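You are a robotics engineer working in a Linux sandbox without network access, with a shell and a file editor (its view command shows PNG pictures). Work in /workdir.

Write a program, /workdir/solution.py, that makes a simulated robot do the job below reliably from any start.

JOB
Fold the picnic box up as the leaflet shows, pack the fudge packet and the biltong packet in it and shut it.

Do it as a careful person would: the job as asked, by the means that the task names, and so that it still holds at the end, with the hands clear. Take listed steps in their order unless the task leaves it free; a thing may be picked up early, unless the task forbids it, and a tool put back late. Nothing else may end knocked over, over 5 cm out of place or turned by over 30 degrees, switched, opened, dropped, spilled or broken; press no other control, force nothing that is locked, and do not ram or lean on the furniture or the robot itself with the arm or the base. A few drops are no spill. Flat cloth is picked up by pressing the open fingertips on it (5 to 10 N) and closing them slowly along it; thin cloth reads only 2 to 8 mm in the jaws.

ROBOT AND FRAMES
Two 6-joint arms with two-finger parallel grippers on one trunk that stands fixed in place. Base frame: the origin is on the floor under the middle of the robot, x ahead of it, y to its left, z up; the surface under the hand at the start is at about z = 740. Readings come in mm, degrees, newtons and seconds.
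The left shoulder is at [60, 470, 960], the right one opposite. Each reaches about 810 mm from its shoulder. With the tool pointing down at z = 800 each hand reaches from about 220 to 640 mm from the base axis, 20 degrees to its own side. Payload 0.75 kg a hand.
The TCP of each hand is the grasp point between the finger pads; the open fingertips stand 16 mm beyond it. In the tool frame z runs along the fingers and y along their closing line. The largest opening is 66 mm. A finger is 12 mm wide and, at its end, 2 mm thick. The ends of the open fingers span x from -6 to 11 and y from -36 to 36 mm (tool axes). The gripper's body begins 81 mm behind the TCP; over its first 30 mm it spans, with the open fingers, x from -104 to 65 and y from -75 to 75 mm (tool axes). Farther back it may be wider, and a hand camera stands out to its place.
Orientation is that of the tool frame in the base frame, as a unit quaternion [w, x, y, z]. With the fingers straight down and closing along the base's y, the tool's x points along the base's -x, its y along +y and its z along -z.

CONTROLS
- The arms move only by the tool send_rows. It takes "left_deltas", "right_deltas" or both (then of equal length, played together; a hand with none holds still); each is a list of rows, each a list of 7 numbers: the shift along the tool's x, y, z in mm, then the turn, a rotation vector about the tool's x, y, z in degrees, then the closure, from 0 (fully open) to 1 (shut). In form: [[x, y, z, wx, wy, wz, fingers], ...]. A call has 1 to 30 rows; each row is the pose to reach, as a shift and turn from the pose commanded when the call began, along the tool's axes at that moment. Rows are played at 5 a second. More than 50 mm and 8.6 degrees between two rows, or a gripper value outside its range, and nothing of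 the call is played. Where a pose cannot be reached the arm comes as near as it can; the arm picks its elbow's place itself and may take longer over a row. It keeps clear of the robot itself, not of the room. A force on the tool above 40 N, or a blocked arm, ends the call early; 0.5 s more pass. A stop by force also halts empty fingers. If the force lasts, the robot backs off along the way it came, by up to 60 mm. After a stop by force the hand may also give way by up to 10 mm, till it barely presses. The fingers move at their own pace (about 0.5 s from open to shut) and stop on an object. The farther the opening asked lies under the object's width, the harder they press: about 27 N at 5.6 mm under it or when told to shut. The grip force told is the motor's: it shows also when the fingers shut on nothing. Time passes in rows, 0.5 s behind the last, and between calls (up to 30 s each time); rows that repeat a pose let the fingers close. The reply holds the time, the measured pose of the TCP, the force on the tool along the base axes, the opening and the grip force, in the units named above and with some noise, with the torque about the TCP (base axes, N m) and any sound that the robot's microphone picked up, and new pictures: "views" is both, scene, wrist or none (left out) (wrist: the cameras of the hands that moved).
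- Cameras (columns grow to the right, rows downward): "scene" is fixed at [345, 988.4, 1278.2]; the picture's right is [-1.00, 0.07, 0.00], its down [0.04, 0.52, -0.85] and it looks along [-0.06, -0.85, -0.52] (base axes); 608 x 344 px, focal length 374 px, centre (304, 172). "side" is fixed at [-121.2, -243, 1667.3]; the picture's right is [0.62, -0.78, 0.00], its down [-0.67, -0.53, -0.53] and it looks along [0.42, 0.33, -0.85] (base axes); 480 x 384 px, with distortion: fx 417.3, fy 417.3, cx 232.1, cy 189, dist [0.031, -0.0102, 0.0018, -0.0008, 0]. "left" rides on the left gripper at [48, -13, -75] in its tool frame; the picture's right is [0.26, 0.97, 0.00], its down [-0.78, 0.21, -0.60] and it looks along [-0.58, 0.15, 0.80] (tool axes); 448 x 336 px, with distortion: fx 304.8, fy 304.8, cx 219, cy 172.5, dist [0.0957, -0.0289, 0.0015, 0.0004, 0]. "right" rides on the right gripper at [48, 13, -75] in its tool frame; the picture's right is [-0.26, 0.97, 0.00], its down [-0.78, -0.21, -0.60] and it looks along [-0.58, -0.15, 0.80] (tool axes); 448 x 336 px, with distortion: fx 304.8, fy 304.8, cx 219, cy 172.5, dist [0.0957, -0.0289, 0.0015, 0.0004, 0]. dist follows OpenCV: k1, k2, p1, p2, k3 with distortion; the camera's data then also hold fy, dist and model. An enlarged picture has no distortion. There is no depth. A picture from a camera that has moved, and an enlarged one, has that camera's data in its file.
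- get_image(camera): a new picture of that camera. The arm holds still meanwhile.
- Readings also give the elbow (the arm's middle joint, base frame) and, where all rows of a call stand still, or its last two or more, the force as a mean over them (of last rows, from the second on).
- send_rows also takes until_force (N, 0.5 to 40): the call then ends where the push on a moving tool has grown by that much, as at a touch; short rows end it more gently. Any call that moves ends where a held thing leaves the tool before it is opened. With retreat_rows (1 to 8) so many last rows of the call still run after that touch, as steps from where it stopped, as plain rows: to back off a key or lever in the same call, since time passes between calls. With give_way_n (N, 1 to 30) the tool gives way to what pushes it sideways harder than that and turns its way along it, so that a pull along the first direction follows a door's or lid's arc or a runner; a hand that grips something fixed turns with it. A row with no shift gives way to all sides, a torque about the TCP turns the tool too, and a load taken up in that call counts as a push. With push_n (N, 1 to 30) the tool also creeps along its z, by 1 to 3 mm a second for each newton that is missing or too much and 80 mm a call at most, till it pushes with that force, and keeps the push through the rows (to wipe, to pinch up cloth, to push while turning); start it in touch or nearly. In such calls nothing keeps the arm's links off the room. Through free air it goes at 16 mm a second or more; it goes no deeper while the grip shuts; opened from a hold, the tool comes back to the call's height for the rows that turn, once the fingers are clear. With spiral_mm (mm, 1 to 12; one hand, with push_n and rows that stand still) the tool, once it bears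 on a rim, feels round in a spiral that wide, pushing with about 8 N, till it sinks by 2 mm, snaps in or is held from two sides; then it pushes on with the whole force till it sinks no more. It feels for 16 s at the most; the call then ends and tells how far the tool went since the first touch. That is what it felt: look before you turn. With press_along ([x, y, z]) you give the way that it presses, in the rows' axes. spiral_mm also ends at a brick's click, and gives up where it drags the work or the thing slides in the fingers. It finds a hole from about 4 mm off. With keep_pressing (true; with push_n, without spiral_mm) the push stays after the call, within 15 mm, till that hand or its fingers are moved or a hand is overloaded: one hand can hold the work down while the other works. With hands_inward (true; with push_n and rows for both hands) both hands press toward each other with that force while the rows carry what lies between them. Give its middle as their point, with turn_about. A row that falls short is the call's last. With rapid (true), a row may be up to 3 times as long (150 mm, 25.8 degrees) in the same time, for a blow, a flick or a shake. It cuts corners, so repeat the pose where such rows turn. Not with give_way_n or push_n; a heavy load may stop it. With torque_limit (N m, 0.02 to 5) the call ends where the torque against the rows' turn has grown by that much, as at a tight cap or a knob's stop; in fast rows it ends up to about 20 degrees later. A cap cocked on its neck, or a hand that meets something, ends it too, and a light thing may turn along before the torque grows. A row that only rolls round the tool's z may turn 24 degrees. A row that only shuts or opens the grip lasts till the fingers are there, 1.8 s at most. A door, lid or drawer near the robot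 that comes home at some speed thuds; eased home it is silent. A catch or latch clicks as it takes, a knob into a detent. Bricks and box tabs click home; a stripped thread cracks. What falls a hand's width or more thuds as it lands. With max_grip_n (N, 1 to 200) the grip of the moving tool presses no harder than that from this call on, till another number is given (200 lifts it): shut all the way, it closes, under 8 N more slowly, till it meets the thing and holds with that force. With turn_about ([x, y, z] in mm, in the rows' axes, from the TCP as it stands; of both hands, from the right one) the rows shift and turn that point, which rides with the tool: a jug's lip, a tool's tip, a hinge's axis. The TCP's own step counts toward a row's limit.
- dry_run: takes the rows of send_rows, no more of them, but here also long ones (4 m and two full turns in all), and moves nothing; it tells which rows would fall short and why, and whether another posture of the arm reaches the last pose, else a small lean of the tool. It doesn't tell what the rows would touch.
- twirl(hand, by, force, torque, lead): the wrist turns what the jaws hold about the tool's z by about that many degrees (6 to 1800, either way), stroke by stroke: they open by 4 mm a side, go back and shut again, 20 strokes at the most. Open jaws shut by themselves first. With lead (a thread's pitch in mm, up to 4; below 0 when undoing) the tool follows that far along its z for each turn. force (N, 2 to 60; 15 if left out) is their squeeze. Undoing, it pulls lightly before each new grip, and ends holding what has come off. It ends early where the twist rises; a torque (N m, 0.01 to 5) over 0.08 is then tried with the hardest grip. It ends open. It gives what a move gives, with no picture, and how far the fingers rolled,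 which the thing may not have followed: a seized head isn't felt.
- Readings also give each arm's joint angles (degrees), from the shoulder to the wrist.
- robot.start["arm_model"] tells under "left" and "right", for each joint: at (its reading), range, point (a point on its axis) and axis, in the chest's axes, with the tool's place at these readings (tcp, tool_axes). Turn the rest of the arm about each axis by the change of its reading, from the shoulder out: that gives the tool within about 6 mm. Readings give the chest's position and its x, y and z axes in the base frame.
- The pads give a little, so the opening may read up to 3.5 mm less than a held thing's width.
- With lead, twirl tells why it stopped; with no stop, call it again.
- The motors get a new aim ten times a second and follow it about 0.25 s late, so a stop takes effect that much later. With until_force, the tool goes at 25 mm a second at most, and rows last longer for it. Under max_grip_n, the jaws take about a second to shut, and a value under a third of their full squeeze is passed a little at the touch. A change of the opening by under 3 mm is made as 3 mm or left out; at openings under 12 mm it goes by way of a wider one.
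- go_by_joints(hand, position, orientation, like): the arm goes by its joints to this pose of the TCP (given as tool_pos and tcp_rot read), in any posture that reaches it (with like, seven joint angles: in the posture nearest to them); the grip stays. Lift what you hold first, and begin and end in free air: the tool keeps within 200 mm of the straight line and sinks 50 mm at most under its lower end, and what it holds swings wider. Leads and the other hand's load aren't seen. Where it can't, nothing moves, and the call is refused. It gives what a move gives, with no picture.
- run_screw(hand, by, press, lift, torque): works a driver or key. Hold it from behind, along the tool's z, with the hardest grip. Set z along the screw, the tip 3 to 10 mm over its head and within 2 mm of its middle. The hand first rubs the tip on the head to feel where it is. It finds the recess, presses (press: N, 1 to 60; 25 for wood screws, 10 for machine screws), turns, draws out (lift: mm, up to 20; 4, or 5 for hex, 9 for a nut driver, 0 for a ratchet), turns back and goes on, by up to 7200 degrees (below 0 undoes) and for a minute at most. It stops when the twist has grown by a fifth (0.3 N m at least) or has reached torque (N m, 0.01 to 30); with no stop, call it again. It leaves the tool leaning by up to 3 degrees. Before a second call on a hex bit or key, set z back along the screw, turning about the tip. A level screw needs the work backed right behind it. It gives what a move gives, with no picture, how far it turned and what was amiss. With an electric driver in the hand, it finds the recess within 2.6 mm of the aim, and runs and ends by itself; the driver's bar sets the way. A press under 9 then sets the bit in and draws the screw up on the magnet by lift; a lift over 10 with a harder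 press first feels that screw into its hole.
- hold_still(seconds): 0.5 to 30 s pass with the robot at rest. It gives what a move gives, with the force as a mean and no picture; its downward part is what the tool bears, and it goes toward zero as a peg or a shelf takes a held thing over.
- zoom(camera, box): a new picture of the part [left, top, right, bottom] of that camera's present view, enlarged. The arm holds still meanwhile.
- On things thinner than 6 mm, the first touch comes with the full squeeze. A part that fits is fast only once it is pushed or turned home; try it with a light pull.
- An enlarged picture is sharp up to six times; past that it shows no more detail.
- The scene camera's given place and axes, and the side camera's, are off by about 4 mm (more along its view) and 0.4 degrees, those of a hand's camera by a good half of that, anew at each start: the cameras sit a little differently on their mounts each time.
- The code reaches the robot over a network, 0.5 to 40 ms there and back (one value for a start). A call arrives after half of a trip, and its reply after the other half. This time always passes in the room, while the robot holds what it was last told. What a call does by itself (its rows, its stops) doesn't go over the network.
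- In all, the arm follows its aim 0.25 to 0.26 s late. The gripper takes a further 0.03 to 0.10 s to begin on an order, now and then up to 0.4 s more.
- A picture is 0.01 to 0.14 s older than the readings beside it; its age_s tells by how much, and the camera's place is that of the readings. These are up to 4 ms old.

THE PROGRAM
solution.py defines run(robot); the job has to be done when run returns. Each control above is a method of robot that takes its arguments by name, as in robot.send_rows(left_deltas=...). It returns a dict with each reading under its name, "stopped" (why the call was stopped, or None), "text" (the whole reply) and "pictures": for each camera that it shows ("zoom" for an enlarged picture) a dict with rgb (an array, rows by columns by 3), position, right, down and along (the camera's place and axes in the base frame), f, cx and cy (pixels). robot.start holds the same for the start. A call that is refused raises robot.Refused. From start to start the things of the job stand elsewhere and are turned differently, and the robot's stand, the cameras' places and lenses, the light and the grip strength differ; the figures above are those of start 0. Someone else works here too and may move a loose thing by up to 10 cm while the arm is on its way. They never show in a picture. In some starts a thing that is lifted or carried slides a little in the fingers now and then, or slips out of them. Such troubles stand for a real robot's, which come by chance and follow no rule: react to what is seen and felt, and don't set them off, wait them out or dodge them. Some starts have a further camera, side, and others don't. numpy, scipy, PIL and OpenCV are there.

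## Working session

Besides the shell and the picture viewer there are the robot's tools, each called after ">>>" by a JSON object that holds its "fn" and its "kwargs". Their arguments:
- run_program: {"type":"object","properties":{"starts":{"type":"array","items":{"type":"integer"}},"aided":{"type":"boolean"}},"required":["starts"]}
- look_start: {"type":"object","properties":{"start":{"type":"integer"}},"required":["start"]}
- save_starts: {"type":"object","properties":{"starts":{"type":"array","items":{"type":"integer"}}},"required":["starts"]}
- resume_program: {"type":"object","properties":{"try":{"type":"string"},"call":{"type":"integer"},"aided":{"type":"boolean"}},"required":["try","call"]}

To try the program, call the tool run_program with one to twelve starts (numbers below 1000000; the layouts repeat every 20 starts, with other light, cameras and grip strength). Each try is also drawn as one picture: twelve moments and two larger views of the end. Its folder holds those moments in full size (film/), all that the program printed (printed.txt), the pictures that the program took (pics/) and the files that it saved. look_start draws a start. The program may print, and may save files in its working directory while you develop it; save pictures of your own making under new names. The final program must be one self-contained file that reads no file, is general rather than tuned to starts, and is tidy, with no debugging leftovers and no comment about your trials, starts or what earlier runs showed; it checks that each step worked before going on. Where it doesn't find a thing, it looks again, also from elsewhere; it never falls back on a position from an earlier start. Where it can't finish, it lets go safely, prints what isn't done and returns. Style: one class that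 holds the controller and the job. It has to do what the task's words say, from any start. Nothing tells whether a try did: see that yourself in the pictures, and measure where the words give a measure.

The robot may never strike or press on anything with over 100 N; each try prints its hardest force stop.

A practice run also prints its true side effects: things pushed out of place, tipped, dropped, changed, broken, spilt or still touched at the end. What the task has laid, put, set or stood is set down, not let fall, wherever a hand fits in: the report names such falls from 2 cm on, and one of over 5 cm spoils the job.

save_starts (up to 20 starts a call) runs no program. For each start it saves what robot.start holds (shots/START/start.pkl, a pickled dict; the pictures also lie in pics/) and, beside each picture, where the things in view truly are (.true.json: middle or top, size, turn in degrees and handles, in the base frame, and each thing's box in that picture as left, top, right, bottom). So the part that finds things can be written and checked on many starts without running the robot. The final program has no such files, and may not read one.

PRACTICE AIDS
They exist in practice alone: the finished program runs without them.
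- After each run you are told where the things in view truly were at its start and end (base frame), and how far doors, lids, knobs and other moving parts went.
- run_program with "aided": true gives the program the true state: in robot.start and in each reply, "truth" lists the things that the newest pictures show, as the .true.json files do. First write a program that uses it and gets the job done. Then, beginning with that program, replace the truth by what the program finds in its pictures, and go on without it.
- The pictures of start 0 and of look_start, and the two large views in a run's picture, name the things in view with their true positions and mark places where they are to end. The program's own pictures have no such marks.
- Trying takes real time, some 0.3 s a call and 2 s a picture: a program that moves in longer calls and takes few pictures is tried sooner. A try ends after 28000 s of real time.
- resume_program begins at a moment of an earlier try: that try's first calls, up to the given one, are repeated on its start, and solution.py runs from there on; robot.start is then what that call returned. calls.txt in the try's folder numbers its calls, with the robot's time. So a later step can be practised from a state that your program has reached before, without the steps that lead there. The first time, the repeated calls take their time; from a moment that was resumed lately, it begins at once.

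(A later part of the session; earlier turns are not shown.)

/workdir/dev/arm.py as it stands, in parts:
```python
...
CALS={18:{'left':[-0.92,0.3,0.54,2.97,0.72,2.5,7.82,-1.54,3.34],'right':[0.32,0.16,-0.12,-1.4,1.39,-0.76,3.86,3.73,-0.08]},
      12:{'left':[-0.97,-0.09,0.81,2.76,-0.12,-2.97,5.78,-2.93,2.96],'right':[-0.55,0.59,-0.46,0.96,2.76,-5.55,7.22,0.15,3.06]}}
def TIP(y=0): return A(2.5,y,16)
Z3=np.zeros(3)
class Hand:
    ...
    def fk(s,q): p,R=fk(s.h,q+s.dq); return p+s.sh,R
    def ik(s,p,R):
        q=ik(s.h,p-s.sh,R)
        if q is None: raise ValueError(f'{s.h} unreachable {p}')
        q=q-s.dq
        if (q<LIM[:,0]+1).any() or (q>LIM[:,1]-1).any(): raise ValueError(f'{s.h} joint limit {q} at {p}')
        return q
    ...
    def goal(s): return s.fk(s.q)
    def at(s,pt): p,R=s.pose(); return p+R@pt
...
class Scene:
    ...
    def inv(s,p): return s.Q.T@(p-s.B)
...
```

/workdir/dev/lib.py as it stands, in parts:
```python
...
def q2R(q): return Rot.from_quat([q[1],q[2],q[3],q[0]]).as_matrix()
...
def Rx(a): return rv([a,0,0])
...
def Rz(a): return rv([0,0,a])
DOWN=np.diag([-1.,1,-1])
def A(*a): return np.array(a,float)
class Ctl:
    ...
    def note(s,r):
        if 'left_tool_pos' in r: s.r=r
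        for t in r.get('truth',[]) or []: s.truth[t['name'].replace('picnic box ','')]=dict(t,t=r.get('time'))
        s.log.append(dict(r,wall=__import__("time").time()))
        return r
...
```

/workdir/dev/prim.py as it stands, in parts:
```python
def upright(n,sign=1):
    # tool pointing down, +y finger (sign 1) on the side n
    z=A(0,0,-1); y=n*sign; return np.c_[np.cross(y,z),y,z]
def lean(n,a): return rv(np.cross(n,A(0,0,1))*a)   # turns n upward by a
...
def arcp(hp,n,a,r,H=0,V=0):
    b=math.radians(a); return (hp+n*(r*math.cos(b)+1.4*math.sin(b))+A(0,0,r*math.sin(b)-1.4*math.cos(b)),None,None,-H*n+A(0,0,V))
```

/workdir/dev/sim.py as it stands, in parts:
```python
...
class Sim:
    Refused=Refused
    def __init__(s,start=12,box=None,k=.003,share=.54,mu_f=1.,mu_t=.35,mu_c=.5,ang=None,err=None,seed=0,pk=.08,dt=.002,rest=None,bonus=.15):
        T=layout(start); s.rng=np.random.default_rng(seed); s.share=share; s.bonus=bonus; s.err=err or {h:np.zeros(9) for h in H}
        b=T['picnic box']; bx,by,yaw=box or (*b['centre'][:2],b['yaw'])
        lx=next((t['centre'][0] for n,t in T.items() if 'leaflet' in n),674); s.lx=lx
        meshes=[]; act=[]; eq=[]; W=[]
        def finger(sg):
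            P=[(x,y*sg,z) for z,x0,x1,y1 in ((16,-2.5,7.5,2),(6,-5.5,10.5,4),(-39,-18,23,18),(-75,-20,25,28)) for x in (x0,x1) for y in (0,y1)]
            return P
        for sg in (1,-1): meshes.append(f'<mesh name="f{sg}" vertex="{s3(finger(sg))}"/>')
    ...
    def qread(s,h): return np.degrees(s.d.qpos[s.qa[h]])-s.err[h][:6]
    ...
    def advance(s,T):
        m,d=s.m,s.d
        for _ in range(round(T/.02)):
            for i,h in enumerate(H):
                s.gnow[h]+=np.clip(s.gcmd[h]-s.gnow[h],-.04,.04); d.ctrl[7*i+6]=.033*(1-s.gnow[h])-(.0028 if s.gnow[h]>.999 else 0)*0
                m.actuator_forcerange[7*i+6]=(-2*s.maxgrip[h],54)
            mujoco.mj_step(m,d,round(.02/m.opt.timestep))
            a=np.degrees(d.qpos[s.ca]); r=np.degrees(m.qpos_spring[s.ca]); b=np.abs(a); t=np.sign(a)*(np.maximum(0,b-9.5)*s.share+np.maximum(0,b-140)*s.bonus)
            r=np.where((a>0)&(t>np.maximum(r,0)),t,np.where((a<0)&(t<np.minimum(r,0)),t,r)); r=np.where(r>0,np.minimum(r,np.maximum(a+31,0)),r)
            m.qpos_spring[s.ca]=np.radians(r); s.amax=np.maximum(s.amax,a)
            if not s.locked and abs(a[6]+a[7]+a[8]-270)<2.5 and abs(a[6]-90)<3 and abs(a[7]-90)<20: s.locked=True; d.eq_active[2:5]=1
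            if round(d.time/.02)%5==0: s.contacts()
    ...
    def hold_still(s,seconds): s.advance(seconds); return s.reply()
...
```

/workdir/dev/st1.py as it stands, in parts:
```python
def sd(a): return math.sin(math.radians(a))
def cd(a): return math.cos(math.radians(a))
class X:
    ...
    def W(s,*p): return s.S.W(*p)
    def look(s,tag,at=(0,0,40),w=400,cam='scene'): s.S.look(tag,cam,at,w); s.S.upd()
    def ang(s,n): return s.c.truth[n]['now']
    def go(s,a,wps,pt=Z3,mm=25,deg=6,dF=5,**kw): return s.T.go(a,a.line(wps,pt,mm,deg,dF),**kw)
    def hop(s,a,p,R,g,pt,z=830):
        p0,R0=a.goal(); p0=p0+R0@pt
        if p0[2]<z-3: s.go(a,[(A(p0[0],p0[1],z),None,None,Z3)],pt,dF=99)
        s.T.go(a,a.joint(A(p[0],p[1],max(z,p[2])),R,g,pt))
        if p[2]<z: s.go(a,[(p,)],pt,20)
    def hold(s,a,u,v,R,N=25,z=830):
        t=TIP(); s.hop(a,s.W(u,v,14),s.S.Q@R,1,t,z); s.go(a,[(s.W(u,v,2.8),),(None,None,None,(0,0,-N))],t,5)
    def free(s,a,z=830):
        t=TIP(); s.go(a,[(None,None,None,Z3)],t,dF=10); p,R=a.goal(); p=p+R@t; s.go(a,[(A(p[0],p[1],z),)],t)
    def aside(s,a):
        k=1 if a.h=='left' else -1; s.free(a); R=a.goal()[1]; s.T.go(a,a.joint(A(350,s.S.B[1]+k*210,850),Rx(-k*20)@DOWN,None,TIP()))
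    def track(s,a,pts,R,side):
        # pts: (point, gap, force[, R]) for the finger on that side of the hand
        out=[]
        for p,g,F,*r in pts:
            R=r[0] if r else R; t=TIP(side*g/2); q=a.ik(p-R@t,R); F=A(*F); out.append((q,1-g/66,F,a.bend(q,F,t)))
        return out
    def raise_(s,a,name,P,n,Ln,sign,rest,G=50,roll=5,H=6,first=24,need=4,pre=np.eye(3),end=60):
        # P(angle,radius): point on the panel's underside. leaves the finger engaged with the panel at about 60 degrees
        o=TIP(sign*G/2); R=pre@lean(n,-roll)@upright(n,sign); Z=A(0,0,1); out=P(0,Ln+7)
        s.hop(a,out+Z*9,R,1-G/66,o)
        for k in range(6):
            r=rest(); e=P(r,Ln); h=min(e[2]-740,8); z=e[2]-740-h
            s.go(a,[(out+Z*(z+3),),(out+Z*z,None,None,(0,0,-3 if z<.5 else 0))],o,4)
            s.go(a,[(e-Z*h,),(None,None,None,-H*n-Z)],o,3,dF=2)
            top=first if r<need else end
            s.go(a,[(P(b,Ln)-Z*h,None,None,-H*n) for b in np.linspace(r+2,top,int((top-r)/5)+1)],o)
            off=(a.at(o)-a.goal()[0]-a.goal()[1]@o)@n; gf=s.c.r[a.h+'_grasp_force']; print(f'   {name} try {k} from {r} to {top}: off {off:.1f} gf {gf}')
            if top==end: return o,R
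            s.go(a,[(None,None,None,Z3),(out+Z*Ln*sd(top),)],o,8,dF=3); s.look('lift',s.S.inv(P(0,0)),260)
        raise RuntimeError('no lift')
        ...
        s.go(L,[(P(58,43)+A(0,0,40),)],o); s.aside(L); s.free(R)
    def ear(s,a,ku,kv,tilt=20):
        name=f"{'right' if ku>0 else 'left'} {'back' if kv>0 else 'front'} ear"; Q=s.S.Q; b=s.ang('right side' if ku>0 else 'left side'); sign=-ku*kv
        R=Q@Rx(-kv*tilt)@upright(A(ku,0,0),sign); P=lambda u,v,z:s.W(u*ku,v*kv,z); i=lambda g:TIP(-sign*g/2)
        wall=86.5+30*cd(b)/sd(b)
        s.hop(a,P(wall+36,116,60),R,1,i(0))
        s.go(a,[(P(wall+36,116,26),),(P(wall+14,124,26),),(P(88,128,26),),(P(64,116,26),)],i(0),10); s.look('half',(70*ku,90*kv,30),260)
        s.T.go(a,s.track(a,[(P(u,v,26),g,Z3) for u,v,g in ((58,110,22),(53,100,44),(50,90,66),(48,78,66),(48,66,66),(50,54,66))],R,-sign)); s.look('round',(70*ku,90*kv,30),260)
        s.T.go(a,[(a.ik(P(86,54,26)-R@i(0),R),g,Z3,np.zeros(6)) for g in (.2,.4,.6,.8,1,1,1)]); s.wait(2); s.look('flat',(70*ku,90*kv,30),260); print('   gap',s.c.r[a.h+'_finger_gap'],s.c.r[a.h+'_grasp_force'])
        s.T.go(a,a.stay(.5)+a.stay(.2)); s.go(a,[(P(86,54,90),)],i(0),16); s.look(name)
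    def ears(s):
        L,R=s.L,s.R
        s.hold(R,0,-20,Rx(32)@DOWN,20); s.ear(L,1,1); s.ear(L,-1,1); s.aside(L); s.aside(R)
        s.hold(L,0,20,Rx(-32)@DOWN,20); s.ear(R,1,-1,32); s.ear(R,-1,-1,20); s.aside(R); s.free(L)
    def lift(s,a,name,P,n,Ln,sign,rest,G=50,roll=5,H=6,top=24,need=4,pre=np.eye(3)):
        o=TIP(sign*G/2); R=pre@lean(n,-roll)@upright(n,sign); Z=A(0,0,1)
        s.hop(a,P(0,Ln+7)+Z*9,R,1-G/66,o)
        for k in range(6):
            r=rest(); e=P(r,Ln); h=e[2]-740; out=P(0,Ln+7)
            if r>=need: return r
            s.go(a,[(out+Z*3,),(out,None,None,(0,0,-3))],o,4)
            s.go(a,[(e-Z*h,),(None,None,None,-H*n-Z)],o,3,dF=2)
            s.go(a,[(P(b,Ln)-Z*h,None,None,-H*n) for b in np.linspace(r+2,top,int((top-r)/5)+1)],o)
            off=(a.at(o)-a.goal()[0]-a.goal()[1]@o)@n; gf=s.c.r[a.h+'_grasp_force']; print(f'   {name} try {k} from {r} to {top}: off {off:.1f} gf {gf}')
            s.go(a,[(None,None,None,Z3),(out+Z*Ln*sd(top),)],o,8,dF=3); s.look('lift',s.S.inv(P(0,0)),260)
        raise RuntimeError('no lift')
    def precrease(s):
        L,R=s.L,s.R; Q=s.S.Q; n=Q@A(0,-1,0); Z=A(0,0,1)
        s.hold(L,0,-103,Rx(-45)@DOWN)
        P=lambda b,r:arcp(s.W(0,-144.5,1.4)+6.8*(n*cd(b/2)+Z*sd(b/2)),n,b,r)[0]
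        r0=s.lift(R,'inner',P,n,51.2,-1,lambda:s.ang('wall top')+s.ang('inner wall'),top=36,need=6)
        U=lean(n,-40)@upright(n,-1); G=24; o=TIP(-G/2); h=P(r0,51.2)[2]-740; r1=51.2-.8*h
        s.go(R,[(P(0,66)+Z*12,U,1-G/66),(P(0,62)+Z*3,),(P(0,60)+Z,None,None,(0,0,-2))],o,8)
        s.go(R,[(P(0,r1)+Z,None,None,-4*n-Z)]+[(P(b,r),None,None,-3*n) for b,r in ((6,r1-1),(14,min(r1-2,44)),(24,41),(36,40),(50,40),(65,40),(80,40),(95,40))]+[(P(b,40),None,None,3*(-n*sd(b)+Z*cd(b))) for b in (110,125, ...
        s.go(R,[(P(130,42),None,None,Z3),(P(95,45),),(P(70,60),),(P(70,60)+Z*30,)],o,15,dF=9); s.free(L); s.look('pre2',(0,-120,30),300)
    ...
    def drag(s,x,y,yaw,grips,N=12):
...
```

```bash
cd /workdir; dev/show 6 0.44 | cut -c1-170
```

```text
   drag 0 28.43634831423983 [array([359. , 242.7, 744. ]), array([391.1,   0.5, 742.4])]
   drag 1 3.3736494792747087 [array([365.5, 223. , 744. ]), array([375.8, -26.6, 742.6])]
[11] dragged t=14.5  [373.0, 104.0, 742.0] 4.0 0
   right side try 0 from 0.0 to 24: off -0.9 gf 4.4
[25] lift t=35.0  [371.0, 105.0, 741.0] 5.0 0
   right side try 1 from 0.3 to 24: off 0.1 gf 4.4
[30] lift t=41.8 rs:2 [370.0, 106.0, 741.0] 6.0 0
   right side try 2 from 1.5 to 24: off -0.5 gf 4.5
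[35] lift t=48.9 rs:2 [368.0, 107.0, 741.0] 6.0 0
   right side try 3 from 2.0 to 24: off -0.2 gf 4.7
[40] lift t=56.2 rs:3 [367.0, 108.0, 741.0] 7.0 0
   right side try 4 from 3.0 to 24: off -0.1 gf 4.9
[45] lift t=63.6 rs:4 [366.0, 109.0, 741.0] 8.0 0
   right side try 5 from 4.0 to 60: off -0.6 gf 3.1
[51] over 133 0 t=73.5 rs:136 rfe:-2 rbe:-2 [365.0, 110.0, 741.0] 8.0 0
    left +y [41.8 37.4 35.8] -y [55.7 36.3 34.9] F [ 2.8 -1.3  8.1] T [-0.8 -5.9 -5. ] gap 13.9 gf 0.8 dq [ 0.6  0.2 -0.2 -0.2  0.   0.2]
[53] rest t=75.2 rs:68 rfe:-1 rbe:-1 [365.0, 110.0, 741.0] 8.0 0
[57] over 133 4 t=82.0 rs:137 rfe:-6 rbe:-6 [365.0, 110.0, 741.0] 8.0 0
    left +y [42.1 41.9 32.9] -y [56.3 40.8 31.9] F [ 4.  -0.6  5.5] T [ 2.  -7.4 -2. ] gap 14.3 gf 1.4 dq [ 0.3 -0.3  0.1 -0.4 -0.5  0.6]
[59] rest t=83.8 rs:79 rfe:-1 rbe:-1 [365.0, 110.0, 741.0] 8.0 0
[63] over 133 12 t=98.5 rs:140 rfe:-12 rbe:-12 [365.0, 109.0, 741.0] 8.0 0
    left +y [40.  41.9 31.7] -y [54.7 40.8 30.6] F [3.6 0.3 5.9] T [-1.8 -5.8 -1. ] gap 14.7 gf 1.4 dq [ 0.5 -0.2 -0.3 -0.1  0.1  0.5]
[65] rest t=100.3 rs:84 [365.0, 109.0, 741.0] 8.0 0
[69] over 150 4 t=107.7 rs:155 rfe:-60 rbe:-60 [365.0, 110.0, 741.0] 8.0 0
    left +y [32.2 39.6 22.8] -y [47.3 38.4 21.8] F [ 8.2 -4.   8.2] T [  2.4 -18.5   1. ] gap 15.2 gf 3.4 dq [ 0.5 -0.2 -0.1 -0.3  0.2  0.6]
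[71] rest t=109.5 rs:90 rfe:-27 rbe:-27 [365.0, 110.0, 741.0] 8.0 0
Traceback (most recent call last):
  File "solution.py", line 466, in run
    try: main(c,robot)
         ~~~~^^^^^^^^^
  File "solution.py", line 461, in main
    x.side(1,((133,0),(133,4),(133,12),(150,4))); x.side(-1,((150,0),(150,8))); x.ears()
                                                  ~~~~~~^^^^^^^^^^^^^^^^^^^^^^
  File "solution.py", line 384, in side
    s.hold(R,-60*k,0 if k>0 else -5,Rx(35 if k>0 else 42)@DOWN); n=Q@A(k,0,0); hp=lambda:s.W(86.5*k,38,1.4); P=lambda b,r:arcp(hp(),n,b,r)[0]; N=lambda b:-n*sd(b)+A(0,0,c
    ~~~~~~^^^^^^^^^^^^^^^^^^^^^^^^^^^^^^^^^^^^^^^^^^^^^^^^^^^^^
  File "solution.py", line 356, in hold
    t=TIP(); s.hop(a,s.W(u,v,14),s.S.Q@R,1,t,z); s.go(a,[(s.W(u,v,2.8),),(None,None,None,(0,0,-N))],t,5)
                                                 ~~~~^^^^^^^^^^^^^^^^^^^^^^^^^^^^^^^^^^^^^^^^^^^^^^^^^^^
  File "solution.py", line 349, in go
    def go(s,a,wps,pt=Z3,mm=25,deg=6,dF=5,**kw): return s.T.go(a,a.line(wps,pt,mm,deg,dF),**kw)
                                                                 ~~~~~~^^^^^^^^^^^^^^^^^^
  File "solution.py", line 251, in line
    Ri=R0@rv(d*i/n); q=s.ik(p0+(p-p0)*i/n-Ri@pt,Ri); Fi=F0+(F-F0)*i/n
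                       ~~~~^^^^^^^^^^^^^^^^^^^^^^^^
  File "solution.py", line 235, in ik
    if (q<LIM[:,0]+1).any() or (q>LIM[:,1]-1).any(): raise ValueError(f'{s.h} joint limit {q} at {p}')
                                                     ^^^^^^^^^^^^^^^^^^^^^^^^^^^^^^^^^^^^^^^^^^^^^^^^^
ValueError: right joint limit [49.7 69.3 41.4 42.2 44.9 22.6] at [429.1 103.4 754.7]
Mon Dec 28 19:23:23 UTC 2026
```

```bash
cd /workdir; cat > dev/an.py <<'E'
import sys
for f in ('lib','kin','vis','arm'): exec(open(f'/workdir/dev/{f}.py').read())
run,h,side,i0,i1=sys.argv[1],sys.argv[2],int(sys.argv[3]),int(sys.argv[4]),int(sys.argv[5])
L=pickle.load(open(f'/workdir/runs/{run}/log.pkl','rb')); cal=A(*CALS[int(run.split('start')[1])][h]); c0=L[0].get('call0',0)
for i,r in enumerate(L):
    for t in r.get('truth',[]) or []:
        if t['name']=='picnic box': B=A(*t['centre'][:2],740); Q=Rz(t['yaw'])
    if i0<=i+c0<=i1 and h+'_tool_pos' in r and 'two' in r and r['two']:
        q=ik(h,A(*r[h+'_tool_pos']),q2R(r[h+'_tcp_rot'])); p,R=fk(h,q+cal[:6]); g=r[h+'_finger_gap']; qg=A(*r['two'][h][0]); pg,Rg=fk(h,qg+cal[:6])
        print(i+c0,r['time'],'tip',Q.T@(p+cal[6:]+R@TIP(side*g/2)-B),'goal',Q.T@(pg+cal[6:]+Rg@TIP(side*g/2)-B),'ff',Q.T@A(*r['two'][h][4]),'F',Q.T@A(*r[h+'_force']),'gf',r[h+'_grasp_force'],'z',Q.T@R[:,2]*57.3,g)
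E
python3 dev/an.py 029_start12 left -1 19 49;  python3 dev/an.py 029_start12 right -1 19 30; cut -c1-200 runs/027_start12/out.txt | sed -n 15,28p
```

```text
19 27.6 tip [145.   38.8  86.5] goal [146.5  37.7  90. ] ff [0. 0. 0.] F [-4.4  4.2  1.3] gf 0.1 z [ -4.2   0.6 -57.1] 57.4
20 29.1 tip [147.4  36.3   9.1] goal [146.5  37.7   9. ] ff [0. 0. 0.] F [ 1.2 -0.6  0.4] gf 0.1 z [ -3.6   0.5 -57.2] 57.4
21 30.2 tip [146.6  36.8   0.1] goal [146.4  37.7   0. ] ff [ 0.  0. -3.] F [ 1.6 -0.7 10.1] gf 0.1 z [ -3.4   0.2 -57.2] 57.2
22 32.1 tip [139.1  39.2   0.7] goal [140.4  37.7  -0. ] ff [-6.  0. -1.] F [ 8.3 -0.6 -1.1] gf 4.2 z [ -4.    0.6 -57.2] 59.2
23 33.7 tip [138.1  38.4  15.1] goal [138.9  34.2  21.7] ff [-6.   0.1  0. ] F [13.9 -3.8 -5.1] gf 4.4 z [ -4.4   1.2 -57.1] 59.2
24 35.0 tip [149.1  37.7  18. ] goal [149.   34.   21.7] ff [0. 0. 0.] F [-4.8  3.8  0.6] gf 0.0 z [ -4.    0.6 -57.2] 57.4
26 36.8 tip [150.9  36.5   0.2] goal [148.9  34.    0. ] ff [ 0.  0. -3.] F [-1.8  0.1  8.5] gf 0.1 z [ -3.8   0.4 -57.2] 57.2
27 38.9 tip [139.8  37.8   0.8] goal [140.2  37.   -0. ] ff [-6.   0.1 -1. ] F [12.3 -3.2 -0.1] gf 3.4 z [ -4.    0.7 -57.2] 59.0
28 40.4 tip [138.  37.  16.] goal [137.8  33.5  21.4] ff [-6.   0.2  0. ] F [12.4 -3.6 -5.2] gf 4.4 z [ -4.3   1.2 -57.1] 59.2
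29 41.8 tip [150.3  33.1  19.1] goal [150.5  30.3  21.7] ff [0. 0. 0.] F [-5.   3.3  0.5] gf 0.0 z [ -3.9   0.6 -57.2] 57.4
31 43.5 tip [151.9  31.8   0.2] goal [150.3  30.3   0. ] ff [ 0.  0. -3.] F [ 0.   0.  11.3] gf 0.1 z [ -3.7   0.2 -57.2] 57.0
32 45.8 tip [140.   36.9   0.8] goal [141.4  35.6  -0. ] ff [-6.   0.2 -1. ] F [ 7.6 -0.8 -1.6] gf 4.9 z [ -4.    0.8 -57.2] 59.2
33 47.4 tip [136.9  37.8  15. ] goal [137.2  34.8  20.3] ff [-6.   0.2  0. ] F [13.1 -4.3 -5.2] gf 4.5 z [ -4.4   0.9 -57.1] 59.2
34 48.9 tip [152.4  31.5  18.2] goal [152.4  29.1  21.7] ff [0. 0. 0.] F [-4.3  3.2  0.6] gf 0.0 z [ -3.9   0.6 -57.2] 57.4
36 50.6 tip [155.   29.5   0.3] goal [152.4  29.1   0. ] ff [ 0.  0. -3.] F [ 0.3 -0.5  8.1] gf 0.1 z [ -3.6   0.3 -57.2] 57.4
37 53.2 tip [139.6  36.7   0.9] goal [140.1  36.5  -0. ] ff [-6.   0.2 -1. ] F [ 9.6 -2.4 -1. ] gf 4.1 z [ -3.8   0.7 -57.2] 59.2
38 54.7 tip [137.6  36.1  15.8] goal [137.6  33.1  19.9] ff [-6.   0.3  0. ] F [13.5 -4.7 -4.1] gf 4.7 z [ -4.    0.9 -57.2] 59.4
39 56.2 tip [153.   28.8  17.9] goal [153.7  25.3  21.7] ff [0. 0. 0.] F [-5.1  3.5  0.9] gf 0.1 z [ -3.9   0.7 -57.2] 57.4
41 58.0 tip [154.6  28.4   0.3] goal [153.5  25.3   0. ] ff [ 0.  0. -3.] F [-0.8  0.8 11. ] gf 0.2 z [ -3.7   0.6 -57.2] 57.0
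42 60.5 tip [139.4  35.9   0.8] goal [140.3  35.   -0. ] ff [-6.   0.3 -1. ] F [12.7 -4.9 -0.3] gf 4.2 z [ -3.8   0.5 -57.2] 59.2
43 62.0 tip [137.7  33.8  14.6] goal [137.7  31.7  18.9] ff [-6.   0.4  0. ] F [12.5 -4.6 -4.6] gf 4.9 z [ -4.1   0.9 -57.1] 59.2
44 63.6 tip [154.2  24.5  18.4] goal [155.   21.5  21.7] ff [0. 0. 0.] F [-4.9  4.3  0.8] gf 0.0 z [ -4.    0.9 -57.1] 57.4
46 65.3 tip [156.9  22.6   0.1] goal [155.   21.5   0. ] ff [ 0.  0. -3.] F [0.1 0.3 9.4] gf 0.1 z [ -3.6   0.4 -57.2] 57.4
47 68.1 tip [139.5  34.1   0.7] goal [140.2  33.8  -0. ] ff [-6.   0.4 -1. ] F [11.1 -4.4 -1.2] gf 4.0 z [ -3.7   0.6 -57.2] 59.0
48 71.0 tip [115.   35.5  44.1] goal [115.5  34.5  43. ] ff [-6.   0.4  0. ] F [ 9.7 -3.9  0.9] gf 3.1 z [ -3.8   0.9 -57.2] 58.5
49 72.3 tip [71.6 35.8 42.9] goal [73.5 37.5 40.8] ff [-4.   0.3  0. ] F [ 7.5 -3.6  0.5] gf 1.4 z [ -3.5   0.5 -57.2] 26.8
19 27.6 tip [-62.    1.1   2.8] goal [-60.    0.1   2.8] ff [  0.   0. -25.] F [ 4.2  6.5 24. ] gf 20.1 z [  0.1  32.8 -47. ] 0.0
20 29.1 tip [-62.1   1.1   2.8] goal [-60.    0.1   2.8] ff [  0.   0. -25.] F [ 3.8  7.  25. ] gf 20.2 z [  0.1  32.8 -47. ] 0.0
21 30.2 tip [-62.    1.    2.8] goal [-60.    0.1   2.8] ff [  0.   0. -25.] F [ 4.4  7.2 23.6] gf 19.7 z [  0.1  32.8 -47. ] 0.0
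22 32.1 tip [-62.6   0.9   2.9] goal [-60.    0.1   2.8] ff [  0.   0. -25.] F [ 1.9  3.8 27.4] gf 20.2 z [  0.1  32.8 -47. ] 0.0
23 33.7 tip [-61.8   0.9   3.1] goal [-58.1  -0.    2.8] ff [  0.   0. -25.] F [ 0.2  2.1 27.8] gf 20.2 z [  0.4  32.7 -47.1] 0.0
24 35.0 tip [-61.9   0.9   3.1] goal [-58.1  -0.    2.8] ff [  0.   0. -25.] F [ 2.1  4.8 25.2] gf 20.6 z [  0.4  32.7 -47.1] 0.0
26 36.8 tip [-61.8   0.8   3. ] goal [-58.1  -0.    2.8] ff [  0.   0. -25.] F [ 4.   5.1 23.8] gf 19.9 z [  0.4  32.7 -47.1] 0.0
27 38.9 tip [-62.    0.8   3.1] goal [-58.1  -0.    2.8] ff [  0.   0. -25.] F [ 1.6  1.  27.8] gf 20.5 z [  0.4  32.7 -47.1] 0.0
28 40.4 tip [-62.2   0.8   2.8] goal [-57.2  -0.1   2.8] ff [  0.   0. -25.] F [ 0.2  1.9 29.5] gf 20.3 z [  0.8  32.7 -47.1] 0.0
29 41.8 tip [-62.3   0.7   2.8] goal [-57.2  -0.1   2.8] ff [  0.   0. -25.] F [ 1.7  2.8 26.9] gf 20.5 z [  0.8  32.6 -47.1] 0.0
[30] 45 t=34.0 {'right side': 9.6} [376.0, 122.0, 741.0] 8.0 0
      gap 35.4 gf 0.1 tips [109.   64.4  24.8] [80.4 64.3  4. ] F [-3.9  0.4 15.8]
[34] off t=38.0 {'right side': 9.6} [377.0, 122.0, 741.0] 8.0 0
      gap 40.9 gf 0.2 tips [120.3  66.6  54.8] [79.8 66.5 48.9] F [-3.4  1.4  0.8]
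[39] edge t=46.1 {'right side': 14.2} [377.0, 124.0, 741.0] 8.0 0
      gap 57.2 gf 3.6 tips [139.9  65.   10. ] [82.7 64.5 10.1] F [10.1 -0.6 -1.7]
[41] 65 t=48.5 {'right side': 65.8} [377.0, 124.0, 741.0] 8.0 0
      gap 56.8 gf 2.4 tips [111.2  64.9  46.3] [54.5 65.  46.7] F [ 8.5 -0.8 -0.3]
[43] 90 t=49.4 {'right side': 95.3} [377.0, 124.0, 741.0] 8.0 0
      gap 56.5 gf 1.9 tips [85.2 65.1 51.3] [28.7 65.2 51.7] F [ 8.  -1.  -1.6]
[45] 110 t=50.4 {'right side': 113.8} [377.0, 124.0, 741.0] 8.0 0
      gap 56.3 gf 1.6 tips [71.6 63.8 43.2] [15.3 63.9 43.4] F [ 7.1 -1.7  0. ]
[47] 132 t=51.3 {'right side': 135.2, 'right front ear': -1.2, 'right back ear': -1.2} [377.0, 124.0, 741.0] 8.0 0
      gap 56.5 gf 2.4 tips [57.2 63.6 34.4] [ 0.8 63.9 34.6] F [ 7.5 -0.6  3.1]
```

```bash
cd /workdir; python3 - <<'E'
for f in ('lib','kin','vis','arm'): exec(open(f'/workdir/dev/{f}.py').read())
for tilt in (30,35,42,48):
  for az in (0,-15,-30):
    R=Rz(az)@Rx(tilt)@Rz(-az)@DOWN; out=[]
    for x in (310,370,430,470):
        y=0
        while True:
            q=ik('right',A(x,y,742)-R@TIP(),R)
            if q is None or q[1]>67: break
            y+=2
        out.append(y)
    print(tilt,az,out)
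E
```

```text
30 0 [166, 134, 90, 54]
30 -15 [176, 146, 108, 76]
30 -30 [176, 150, 116, 88]
35 0 [178, 146, 102, 64]
35 -15 [188, 160, 122, 90]
35 -30 [188, 164, 130, 102]
42 0 [192, 158, 114, 76]
42 -15 [204, 176, 138, 106]
42 -30 [202, 180, 148, 120]
48 0 [200, 164, 120, 80]
48 -15 [214, 184, 148, 116]
48 -30 [212, 188, 158, 130]
```

```bash
cd /workdir; python3 - <<'E'
s=open('dev/sim.py').read()
s=s.replace("t=np.sign(a)*(np.maximum(0,b-9.5)*s.share+np.maximum(0,b-140)*s.bonus)","t=np.maximum(0,b-14)*s.share; t=np.clip(np.sign(a)*np.maximum(t,np.abs(r)*(r*a>0)+(np.maximum(0,b-14)*(s.share+s.bonus)-np.abs(r))*.02/4),-28.6,95)").replace("share=.54","share=.52")
open('dev/sim.py','w').write(s)
s=open('dev/st1.py').read()
s=s.replace("def hold(s,a,u,v,R,N=25,z=830):","def hold(s,a,u,v,R,N=25,z=830,F=Z3):").replace("(None,None,None,(0,0,-N))],t,5)\n    def free","(None,None,None,F+A(0,0,-N))],t,5)\n    def free")
a=s.index("    def raise_("); b=s.index("    def ear(")
s=s[:a]+'''    def off(s,a,o,n): return (a.at(o)-a.goal()[0]-a.goal()[1]@o)@n
    def raise_(s,a,name,P,n,Ln,sign,rest,G=50,roll=5,H=6,pre=np.eye(3),stops=(32,60)):
        # P(angle,radius): point on the panel's underside. leaves the finger engaged with the panel at about 60 degrees
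        o=TIP(sign*G/2); R=pre@lean(n,-roll)@upright(n,sign); Z=A(0,0,1)
        s.hop(a,P(0,Ln+8)+Z*9,R,1-G/66,o)
        for k in range(6):
            r=rest(); e=P(r,Ln); h=min(e[2]-740,8); z=e[2]-740-h; out=P(0,Ln+8)
            s.go(a,[(out+Z*(z+3),),(out+Z*z,None,None,(0,0,-3 if z<.5 else 0))],o,4)
            s.go(a,[(e-Z*h,),(None,None,None,-H*n-2*Z)],o,3,dF=2)
            for top in stops:
                if top<r+4: continue
                s.go(a,[(P(b,Ln)-Z*h,None,None,-H*n) for b in np.linspace(r+3,top,int((top-r)/6)+1)],o); r=top
                off=s.off(a,o,n); gf=s.c.r[a.h+'_grasp_force']; print(f'   {name} try {k} to {top}: off {off:.1f} gf {gf} tip',s.S.inv(a.at(o)))
                if off<-(6+top/10): break
            else: return o,R
            s.go(a,[(None,None,None,Z3),(out+Z*Ln*sd(top),)],o,8,dF=3); s.look('lift',s.S.inv(P(0,0)),260)
        raise RuntimeError('no lift')
    def wait(s,t): s.c.note(s.c.robot.hold_still(seconds=t))
    def side(s,k,presses=((145,10),)):
        name='right side' if k>0 else 'left side'; L,R=s.L,s.R; Q=s.S.Q; n=Q@A(k,0,0)
        s.hold(R,-60*k,0,Rx(35)@DOWN if k>0 else Rz(-15)@Rx(42)@Rz(15)@DOWN,F=3*n); hp=lambda:s.W(86.5*k,38,1.4); P=lambda b,r:arcp(hp(),n,b,r)[0]; N=lambda b:-n*sd(b)+A(0,0,cd(b))
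        o,Rh=s.raise_(L,name,P,n,53.2,-k,lambda:s.ang(name),G=58,roll=4)
        s.T.go(L,s.track(L,[(P(b,r),g,-H*n) for g,b,r,H in ((50,72,45,5),(42,85,42,4),(34,100,42,4),(26,112,42,4))],Rh,-k))
        for top,t in presses:
            s.T.go(L,s.track(L,[(P(b,43),22 if b<130 else 14,F*N(b)) for b,F in ((112,4),(122,4.5),(133,5),(139,6),(145,7),(150,11),(153,13)) if b<=top],Rh,-k))
            if t: s.wait(t)
            s.look(f'over {top} {t}',(60*k,0,40),300)
            s.T.go(L,s.track(L,[(P(b,43),g,F*N(b)) for b,g,F in ((135,22,3),(120,26,1),(105,34,0),(90,42,0),(75,50,0),(65,58,0))],Rh,-k))
        s.go(L,[(P(65,43)+A(0,0,40),)],o); s.aside(L); s.free(R); s.look('rest',(60*k,0,40),300)
'''+s[b:]
s=s.replace("; s.look('half',(70*ku,90*kv,30),260)","").replace("; s.look('round',(70*ku,90*kv,30),260)","")
open('dev/st1.py','w').write(s)
E
cat > dev/e16.py <<'E'
def main(c,robot):
    x=X(c,CALS[12]); L,R=x.L,x.R
    x.drag(372,95,3,[(L,0,120,Rx(-15)@DOWN),(R,0,-125,Rx(25)@DOWN)]); x.aside(L)
    x.side(1); x.side(-1); x.ears()
E
dev/loc "12" dev/prim.py dev/st1.py dev/e16.py | cut -c1-150;  dev/mk dev/arm.py dev/prim.py dev/st1.py dev/e16.py
```

```text
   drag 0 33.13463344536882 [array([357.4, 243.2, 743.1]), array([392.8,  -0.2, 743.3])]
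   drag 1 1.4060329588305396 [array([364.9, 216.7, 743.1]), array([379.6, -30.6, 743.2])]
[9] dragged t=12.1  [372.4, 96.2, 741.4] 3.5 0
   right side try 0 to 32: off -1.1 gf 2.3 tip [131.3  39.5  30.2]
   right side try 0 to 60: off -3.5 gf 1.6 tip [110.8  38.7  48.7]
[26] over 145 10 t=45.2 rs:46 ls:1 [373.5, 96.0, 741.3] 3.6 0
[34] rest t=55.7 rs:46 [373.8, 96.0, 741.4] 3.6 0
   left side try 0 to 32: off -1.6 gf 2.8 tip [-130.8   39.2   30.3]
   left side try 0 to 60: off -7.9 gf 1.7 tip [-106.4   38.7   50.5]
[47] over 145 10 t=84.8 rs:46 ls:55 [373.4, 96.8, 741.3] 3.7 0
[55] rest t=95.1 rs:46 ls:55 [373.1, 97.0, 741.4] 3.6 0
[65] flat t=113.1 rs:50 ls:55 rbe:111 [378.0, 91.9, 741.3] -0.1 0
   gap 0.2 0.9
[68] right back ear t=115.5 rs:46 ls:55 rbe:59 [381.3, 90.0, 741.3] -2.1 0
[75] flat t=127.4 rs:46 ls:73 rbe:59 lbe:98 [390.4, 76.2, 741.3] 7.4 0
   gap 0 0
[78] left back ear t=129.8 rs:46 ls:55 rbe:59 lbe:56 [388.4, 74.5, 741.3] 10.1 0
25.1s real, 144s sim, peak 32 {}
near {'left rail|right rail': (5, 25), 'left rail|shelf': (11, 40)}
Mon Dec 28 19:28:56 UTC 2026Traceback (most recent call last):
  File "<string>", line 13, in hop
  File "<string>", line 38, in joint
  File "<string>", line 15, in ik
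ValueError: right unreachable [559.9 -23.5 842.2]
```

```bash
cd /workdir; cat > dev/e19.py <<'E'
def main(c,robot):
    x=X(c,CALS[12]); L,R=x.L,x.R; VIEW.update(az=180,el=5)
    def w():
        a=robot.ang(); d=robot.d; g=d.qpos[robot.fa['left']].sum()*1000; p,Rr=fk('left',robot.qread('left')); t=x.S.inv(p+Rr@TIP(-g/2))
        if t[2]<70 and a['right side']>5 and robot.d.time<35: print(robot.calls,t,a['right side'],round(g),{k[0][:13]+'|'+k[1][:13]:round(v,1) for k,v in robot.now.items() if 'left finger' in k[0]+k[1] and v>.1})
    robot.watch=w
    x.aside(L); x.side(1)
E
dev/loc "12,box=(372,96,3)" dev/prim.py dev/st1.py dev/e19.py 2>&1 | sed "s/np.float64//g" | cut -c1-190 | head -30
```

```text
11 [139.7  39.7   7.6] 8.0 59 {'left finger-1|right side': (5.6)}
11 [138.8  39.7  13. ] 13.9 59 {'left finger-1|right side': (4.7)}
11 [137.2  39.6  18.4] 19.9 59 {'left finger-1|right side': (4.4)}
11 [135.1  39.6  23.7] 26.1 58 {'left finger-1|right side': (4.1)}
11 [132.4  39.6  28.8] 32.2 58 {'left finger-1|right side': (4.8)}
   right side try 0 to 32: off -1.1 gf 2.3 tip [131.3  39.4  30.2]
12 [130.3  39.4  32. ] 36.2 58 {'left finger-1|right side': (3.7)}
12 [127.   39.4  36.2] 41.9 58 {'left finger-1|right side': (4.3)}
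12 [122.7  39.3  40.6] 48.4 58 {'left finger-1|right side': (4.2)}
12 [117.8  39.2  44.5] 55.1 58 {'left finger-1|right side': (4.1)}
12 [112.5  39.1  47.9] 61.7 58 {'left finger-1|right side': (3.9)}
   right side try 0 to 60: off -3.5 gf 1.6 tip [110.8  38.8  48.7]
13 [92.9 34.7 44.2] 27.8 50 {}
13 [77.8 31.2 41.9] 27.3 42 {}
13 [68.8 32.7 42.1] 27.2 34 {}
13 [59.8 32.7 40.5] 27.2 26 {}
14 [57.9 31.9 39.6] 27.1 22 {}
14 [53.4 34.5 36. ] 27.1 22 {}
14 [44.7 35.1 30.5] 27.1 14 {}
14 [40.6 35.7 25.5] 27.1 14 {}
14 [36.6 36.2 20.7] 27.1 14 {}
[16] over 145 10 t=34.7 rs:27 ls:1 [373.1, 95.9, 741.3] 3.1 0
17 [44.8 34.8 26. ] 27.1 22 {}
[24] rest t=45.0 rs:27 [373.4, 95.8, 741.4] 3.2 0
8.4s real, 45s sim, peak 31 {}
near {'left rail|right rail': (6, 15)}
```

```bash
cd /workdir; python3 - <<'E'
s=open('dev/st1.py').read()
a=s.index("    def raise_("); b=s.index("    def wait(")
s=s[:a]+s[b:]
a=s.index("    def lift("); b=s.index("    def precrease(")
s=s[:a]+'''    def stroke(s,a,P,n,Ln,o,r,top,H=6):
        Z=A(0,0,1); e=P(r,Ln); h=min(e[2]-740,9); z=e[2]-740-h; out=P(0,Ln+8)
        s.go(a,[(out+Z*(z+3),),(out+Z*z,None,None,(0,0,-3 if z<.5 else 0))],o,5)
        s.go(a,[(e-Z*h,),(None,None,None,-H*n-2*Z)],o,3,dF=2)
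        s.go(a,[(P(b,Ln)-Z*h,None,None,-H*n) for b in np.linspace(r+3,top,int((top-r)/6)+1)],o)
        print(f'   stroke from {r} to {top}: off {s.off(a,o,n):.1f} gf {s.c.r[a.h+"_grasp_force"]} tip',s.S.inv(a.at(o)))
    def lift(s,a,P,n,Ln,sign,rest,G=50,roll=5,H=6,top=40,need=6,pre=np.eye(3)):
        o=TIP(sign*G/2); R=pre@lean(n,-roll)@upright(n,sign); Z=A(0,0,1)
        s.hop(a,P(0,Ln+8)+Z*9,R,1-G/66,o)
        for k in range(6):
            r=rest()
            if r>=need: return r,o,R
            s.stroke(a,P,n,Ln,o,r,top,H)
            s.go(a,[(P(top*.6,Ln),None,None,-2*n),(P(top*.3,Ln+4),None,None,Z3),(P(0,Ln+10)+Z*10,)],o,8,dF=3); s.look('lift',s.S.inv(P(0,0)),260)
        raise RuntimeError('no lift')
'''+s[b:]
s=s.replace("o,Rh=s.raise_(L,name,P,n,53.2,-k,lambda:s.ang(name),G=58,roll=4)","r,o,Rh=s.lift(L,P,n,53.2,-k,lambda:s.ang(name),G=58,roll=4); s.stroke(L,P,n,53.2,o,r,60)")
s=s.replace("r0=s.lift(R,'inner',P,n,51.2,-1,lambda:s.ang('wall top')+s.ang('inner wall'),top=36,need=6)","r0=s.lift(R,P,n,51.2,-1,lambda:s.ang('wall top')+s.ang('inner wall'),top=48,need=6,H=5)[0]")
s=s.replace("s.W(86.5*k,38,1.4)","s.W(86.5*k,42,1.4)")
open('dev/st1.py','w').write(s)
E
dev/loc "12" dev/prim.py dev/st1.py dev/e16.py | cut -c1-150;  dev/mk dev/arm.py dev/prim.py dev/st1.py dev/e16.py
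```

```text
   drag 0 33.13463344536882 [array([357.4, 243.2, 743.1]), array([392.8,  -0.2, 743.3])]
   drag 1 1.4060329588305396 [array([364.9, 216.7, 743.1]), array([379.6, -30.6, 743.2])]
[9] dragged t=12.1  [372.4, 96.2, 741.4] 3.5 0
   stroke from 0.0 to 40: off -1.6 gf 2.1 tip [126.6  43.4  36.5]
[23] lift t=32.6 rs:14 ls:1 [372.9, 96.1, 741.3] 3.5 0
   stroke from 14.5 to 60: off -5.0 gf 1.5 tip [109.3  41.4  39.2]
[30] over 145 10 t=50.5 rs:142 ls:1 rbe:-12 rfe:-12 [372.5, 96.1, 741.3] 3.7 0
[38] rest t=60.8 rs:84 [372.8, 96.0, 741.4] 3.8 0
   stroke from 0.1 to 40: off -2.6 gf 2.6 tip [-125.6   43.    36.9]
[48] lift t=77.3 rs:84 ls:15 [372.8, 96.5, 741.3] 3.8 0
   stroke from 14.8 to 60: off -8.8 gf 1.3 tip [-105.6   41.5   41. ]
[55] over 145 10 t=95.2 rs:84 ls:143 lbe:-13 lfe:-13 [373.7, 97.0, 741.3] 3.7 0
[63] rest t=105.5 rs:84 ls:85 [373.5, 97.3, 741.4] 3.7 0
[73] flat t=122.9 rs:90 ls:85 rbe:175 [373.5, 97.4, 741.3] 3.7 0
   gap 5.2 24.9
[76] right back ear t=125.3 rs:84 ls:85 rbe:95 [373.6, 97.4, 741.3] 3.6 0
[83] flat t=136.8 rs:84 ls:89 rbe:95 lbe:175 [378.9, 93.2, 741.3] 2.8 0
   gap 5.1 24.2
[86] left back ear t=139.2 rs:84 ls:85 rbe:95 lbe:95 [378.9, 93.2, 741.3] 2.8 0
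[102] flat t=166.2 rs:90 ls:85 rbe:95 lbe:95 rfe:175 [378.9, 93.7, 741.3] 2.9 0
   gap 5.1 24.5
[105] right front ear t=168.6 rs:85 ls:85 rbe:95 lbe:95 rfe:95 [378.9, 93.9, 741.3] 2.9 0
[112] flat t=180.1 rs:85 ls:90 rbe:95 lbe:95 rfe:95 lfe:175 [379.1, 94.3, 741.3] 3.1 0
   gap 5.1 24.5
[115] left front ear t=182.5 rs:85 ls:85 rbe:95 lbe:95 rfe:95 lfe:95 [379.0, 94.4, 741.3] 3.1 0
38.5s real, 190s sim, peak 32 {}
near {'left rail|shelf': (10, 45)}
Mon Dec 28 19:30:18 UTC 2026
```

```bash
cd /workdir; sed -i 's/((58,110,22),(53,100,44),(50,90,66),(48,78,66),(48,66,66),(50,54,66))/((61,113,22),(58,110,44),(55,107,66),(53,103,66),(51,97,66),(49,88,66),(48,78,66),(48,66,66),(50,54,66))/' dev/st1.py; dev/loc "12" dev/prim.py dev/st1.py dev/e16.py | cut -c1-150 | tail -13;  dev/mk dev/arm.py dev/prim.py dev/st1.py dev/e16.py
```

```text
   gap 5.2 24.9
[76] right back ear t=125.9 rs:84 ls:85 rbe:95 [373.6, 97.4, 741.3] 3.6 0
[83] flat t=138.0 rs:84 ls:90 rbe:95 lbe:175 [375.0, 96.5, 741.3] 3.1 0
   gap 5.2 24.6
[86] left back ear t=140.4 rs:84 ls:85 rbe:95 lbe:95 [375.0, 96.5, 741.3] 3.1 0
[102] flat t=168.0 rs:90 ls:85 rbe:95 lbe:95 rfe:175 [375.0, 96.9, 741.3] 3.1 0
   gap 5.2 24.7
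[105] right front ear t=170.4 rs:85 ls:85 rbe:95 lbe:95 rfe:95 [375.0, 97.0, 741.3] 3.2 0
[112] flat t=182.5 rs:85 ls:90 rbe:95 lbe:95 rfe:95 lfe:175 [375.2, 97.5, 741.3] 3.4 0
   gap 5.1 24.6
[115] left front ear t=184.9 rs:85 ls:85 rbe:95 lbe:95 rfe:95 lfe:95 [375.2, 97.6, 741.3] 3.4 0
43.5s real, 192s sim, peak 32 {}
near {'left rail|shelf': (10, 45)}
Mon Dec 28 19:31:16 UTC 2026
```

>>> {"fn": "run_program", "kwargs": {"starts": [12], "aided": true}}

```text
start 12: the program ran to its end; ended at 114 s after 75 calls; force stops 0; side effects: picnic is still touched; picture: runs/030_start12/film.png
truly, at the start (base frame, mm): picnic box middle [375.0, 124.0, 741.0], turned 8.0 degrees; fudge packet middle [304.0, -193.0, 751.0], turned -94.0 degrees; picnic box inside top [375.0, 126.0, 743.0], turned 8.0 degrees; biltong packet middle [424.0, -258.0, 751.0], turned 177.0 degrees; picnic box left side middle [263.0, 109.0, 741.0], turned to 0.0 degrees (shut 90.0, open 0.0); picnic box front wall middle [391.0, 7.0, 741.0], turned to -0.0 degrees (shut 90.0, open 0.0); picnic box left front ear middle [279.0, -7.0, 741.0], turned to -0.0 degrees (shut 90.0, open 0.0); picnic box wall top middle [395.0, -22.0, 741.0], turned to -0.0 degrees (shut 90.0, open 0.0); picnic box inner wall middle [399.0, -52.0, 741.0], turned to -0.0 degrees (shut 90.0, open 0.0); picnic box right side middle [487.0, 140.0, 741.0], turned to 0.0 degrees (shut 90.0, open 0.0); picnic box back wall middle [359.0, 242.0, 741.0], turned to -0.0 degrees (shut 90.0, open 0.0); picnic box right front ear middle [503.0, 23.0, 741.0], turned to -0.0 degrees (shut 90.0, open 0.0); picnic box left back ear middle [247.0, 225.0, 741.0], turned to 0.0 degrees (shut 90.0, open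 0.0); picnic box right back ear middle [471.0, 256.0, 741.0], turned to 0.0 degrees (shut 90.0, open 0.0); picnic box lid middle [344.0, 354.0, 741.0], turned to 0.0 degrees (shut 90.0, open 0.0); soap mould leaflet middle [676.0, -126.0, 873.0], turned 90.0 degrees
truly, at the end (base frame, mm): picnic box middle [371.0, 98.0, 741.0], turned 4.0 degrees; fudge packet middle [304.0, -193.0, 751.0], turned -94.0 degrees; picnic box inside top [371.0, 100.0, 743.0], turned 4.0 degrees; biltong packet middle [424.0, -258.0, 751.0], turned 177.0 degrees; picnic box right side middle [459.0, 105.0, 768.0], turned to 86.2 degrees (shut 90.0, open 0.0); picnic box left side middle [258.0, 90.0, 742.0], turned to 0.0 degrees (shut 90.0, open 0.0); picnic box left back ear middle [250.0, 207.0, 742.0], turned to 0.0 degrees (shut 90.0, open 0.0); picnic box right front ear middle [474.0, -11.0, 768.0], turned to -10.9 degrees (shut 90.0, open 0.0); picnic box front wall middle [380.0, -19.0, 742.0], turned to 0.0 degrees (shut 90.0, open 0.0); picnic box right back ear middle [456.0, 222.0, 768.0], turned to -10.9 degrees (shut 90.0, open 0.0); picnic box back wall middle [362.0, 216.0, 741.0], turned to 0.0 degrees (shut 90.0, open 0.0); picnic box wall top middle [383.0, -49.0, 742.0], turned to 0.1 degrees (shut 90.0, open 0.0); picnic box left front ear middle [268.0, -27.0, 742.0], turned to 0.0 degrees (shut 90.0, open 0.0); picnic box inner wall middle [385.0, -79.0, 742.0], turned to -0.0 degrees (shut 90.0, open 0.0); picnic box left lid wing middle [251.0, 325.0, 742.0], turned to 0.0 degrees (shut 90.0, open 0.0); picnic box lid middle [354.0, 329.0, 742.0], turned to -0.0 degrees (shut 90.0, open 0.0)
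truly, parts that move: picnic box left side turns from 90 (shut) to 0 (open) degrees: 0 at the start, 0 to 0 on the way, 0 at the end; picnic box front wall turns from 90 (shut) to 0 (open) degrees: -0 at the start, -0 to -0 on the way, 0 at the end; picnic box left front ear turns from 90 (shut) to 0 (open) degrees: -0 at the start, -0 to -0 on the way, 0 at the end; picnic box wall top turns from 90 (shut) to 0 (open) degrees: -0 at the start, -0 to 0.1 on the way, 0.1 at the end; picnic box inner wall turns from 90 (shut) to 0 (open) degrees: -0 at the start, -0 to -0 on the way, -0 at the end; picnic box right side turns from 90 (shut) to 0 (open) degrees: 0 at the start, 0 to 145.7 on the way, 86.2 at the end; picnic box back wall turns from 90 (shut) to 0 (open) degrees: -0 at the start, -0 to -0 on the way, 0 at the end; picnic box right front ear turns from 90 (shut) to 0 (open) degrees: -0 at the start, -26.3 to -0 on the way, -10.9 at the end
```

```bash
cd /workdir; dev/show 5 0.52 | cut -c1-170
```

```text
   drag 0 32.970466927419174 [array([358.2, 243.8, 743.9]), array([392.3,   1.3, 742.5])]
   drag 1 3.2619261169299354 [array([366., 219., 744.]), array([378.6, -30.1, 742.8])]
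[11] dragged t=14.4  [374.0, 99.0, 742.0] 4.0 0
   stroke from 0.0 to 40: off -20.5 gf 0.0 tip [107.7  30.7  28.5]
[25] lift t=35.3 rs:9 [374.0, 100.0, 741.0] 4.0 0
   stroke from 8.7 to 60: off 0.4 gf 2.9 tip [114.7  45.6  39. ]
[32] over 145 10 t=54.2 rs:146 rfe:-26 rbe:-26 [374.0, 100.0, 741.0] 4.0 0
[40] rest t=64.7 rs:86 rbe:-11 [375.0, 100.0, 742.0] 4.0 0
!! left hand out of reach, approached as far as the arm can row 1 (row 1: the arm would meet the robot's body; short by 3.0 mm and 0.0 degrees)
   stroke from 0.0 to 40: off -19.0 gf 0.0 tip [-109.2   45.5   48.1]
[50] lift t=81.5 rs:86 rfe:-11 rbe:-11 [373.0, 99.0, 741.0] 4.0 0
   stroke from 0.0 to 40: off -18.4 gf 0.0 tip [-109.7   45.6   47.1]
[55] lift t=88.1 rs:86 rfe:-11 rbe:-11 [372.0, 99.0, 741.0] 4.0 0
   stroke from 0.0 to 40: off -18.9 gf 0.1 tip [-109.2   44.1   48.6]
[60] lift t=94.6 rs:86 rfe:-11 rbe:-11 [372.0, 99.0, 741.0] 4.0 0
   stroke from 0.0 to 40: off -18.2 gf 0.1 tip [-109.9   45.4   48.8]
[65] lift t=101.2 rs:86 rfe:-11 rbe:-11 [372.0, 99.0, 741.0] 4.0 0
   stroke from 0.0 to 40: off -18.9 gf 0.1 tip [-109.3   44.9   48.8]
[70] lift t=107.8 rs:86 rfe:-11 rbe:-11 [372.0, 99.0, 741.0] 4.0 0
   stroke from 0.0 to 40: off -19.2 gf 0.1 tip [-108.9   45.3   47.7]
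[75] lift t=114.5 rs:86 rfe:-11 rbe:-11 [371.0, 98.0, 741.0] 4.0 0
Traceback (most recent call last):
  File "solution.py", line 455, in run
    try: main(c,robot)
         ~~~~^^^^^^^^^
  File "solution.py", line 450, in main
    x.side(1); x.side(-1); x.ears()
               ~~~~~~^^^^
  File "solution.py", line 372, in side
    r,o,Rh=s.lift(L,P,n,53.2,-k,lambda:s.ang(name),G=58,roll=4); s.stroke(L,P,n,53.2,o,r,60)
           ~~~~~~^^^^^^^^^^^^^^^^^^^^^^^^^^^^^^^^^^^^^^^^^^^^^^
  File "solution.py", line 407, in lift
    raise RuntimeError('no lift')
RuntimeError: no lift
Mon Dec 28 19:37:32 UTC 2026
```

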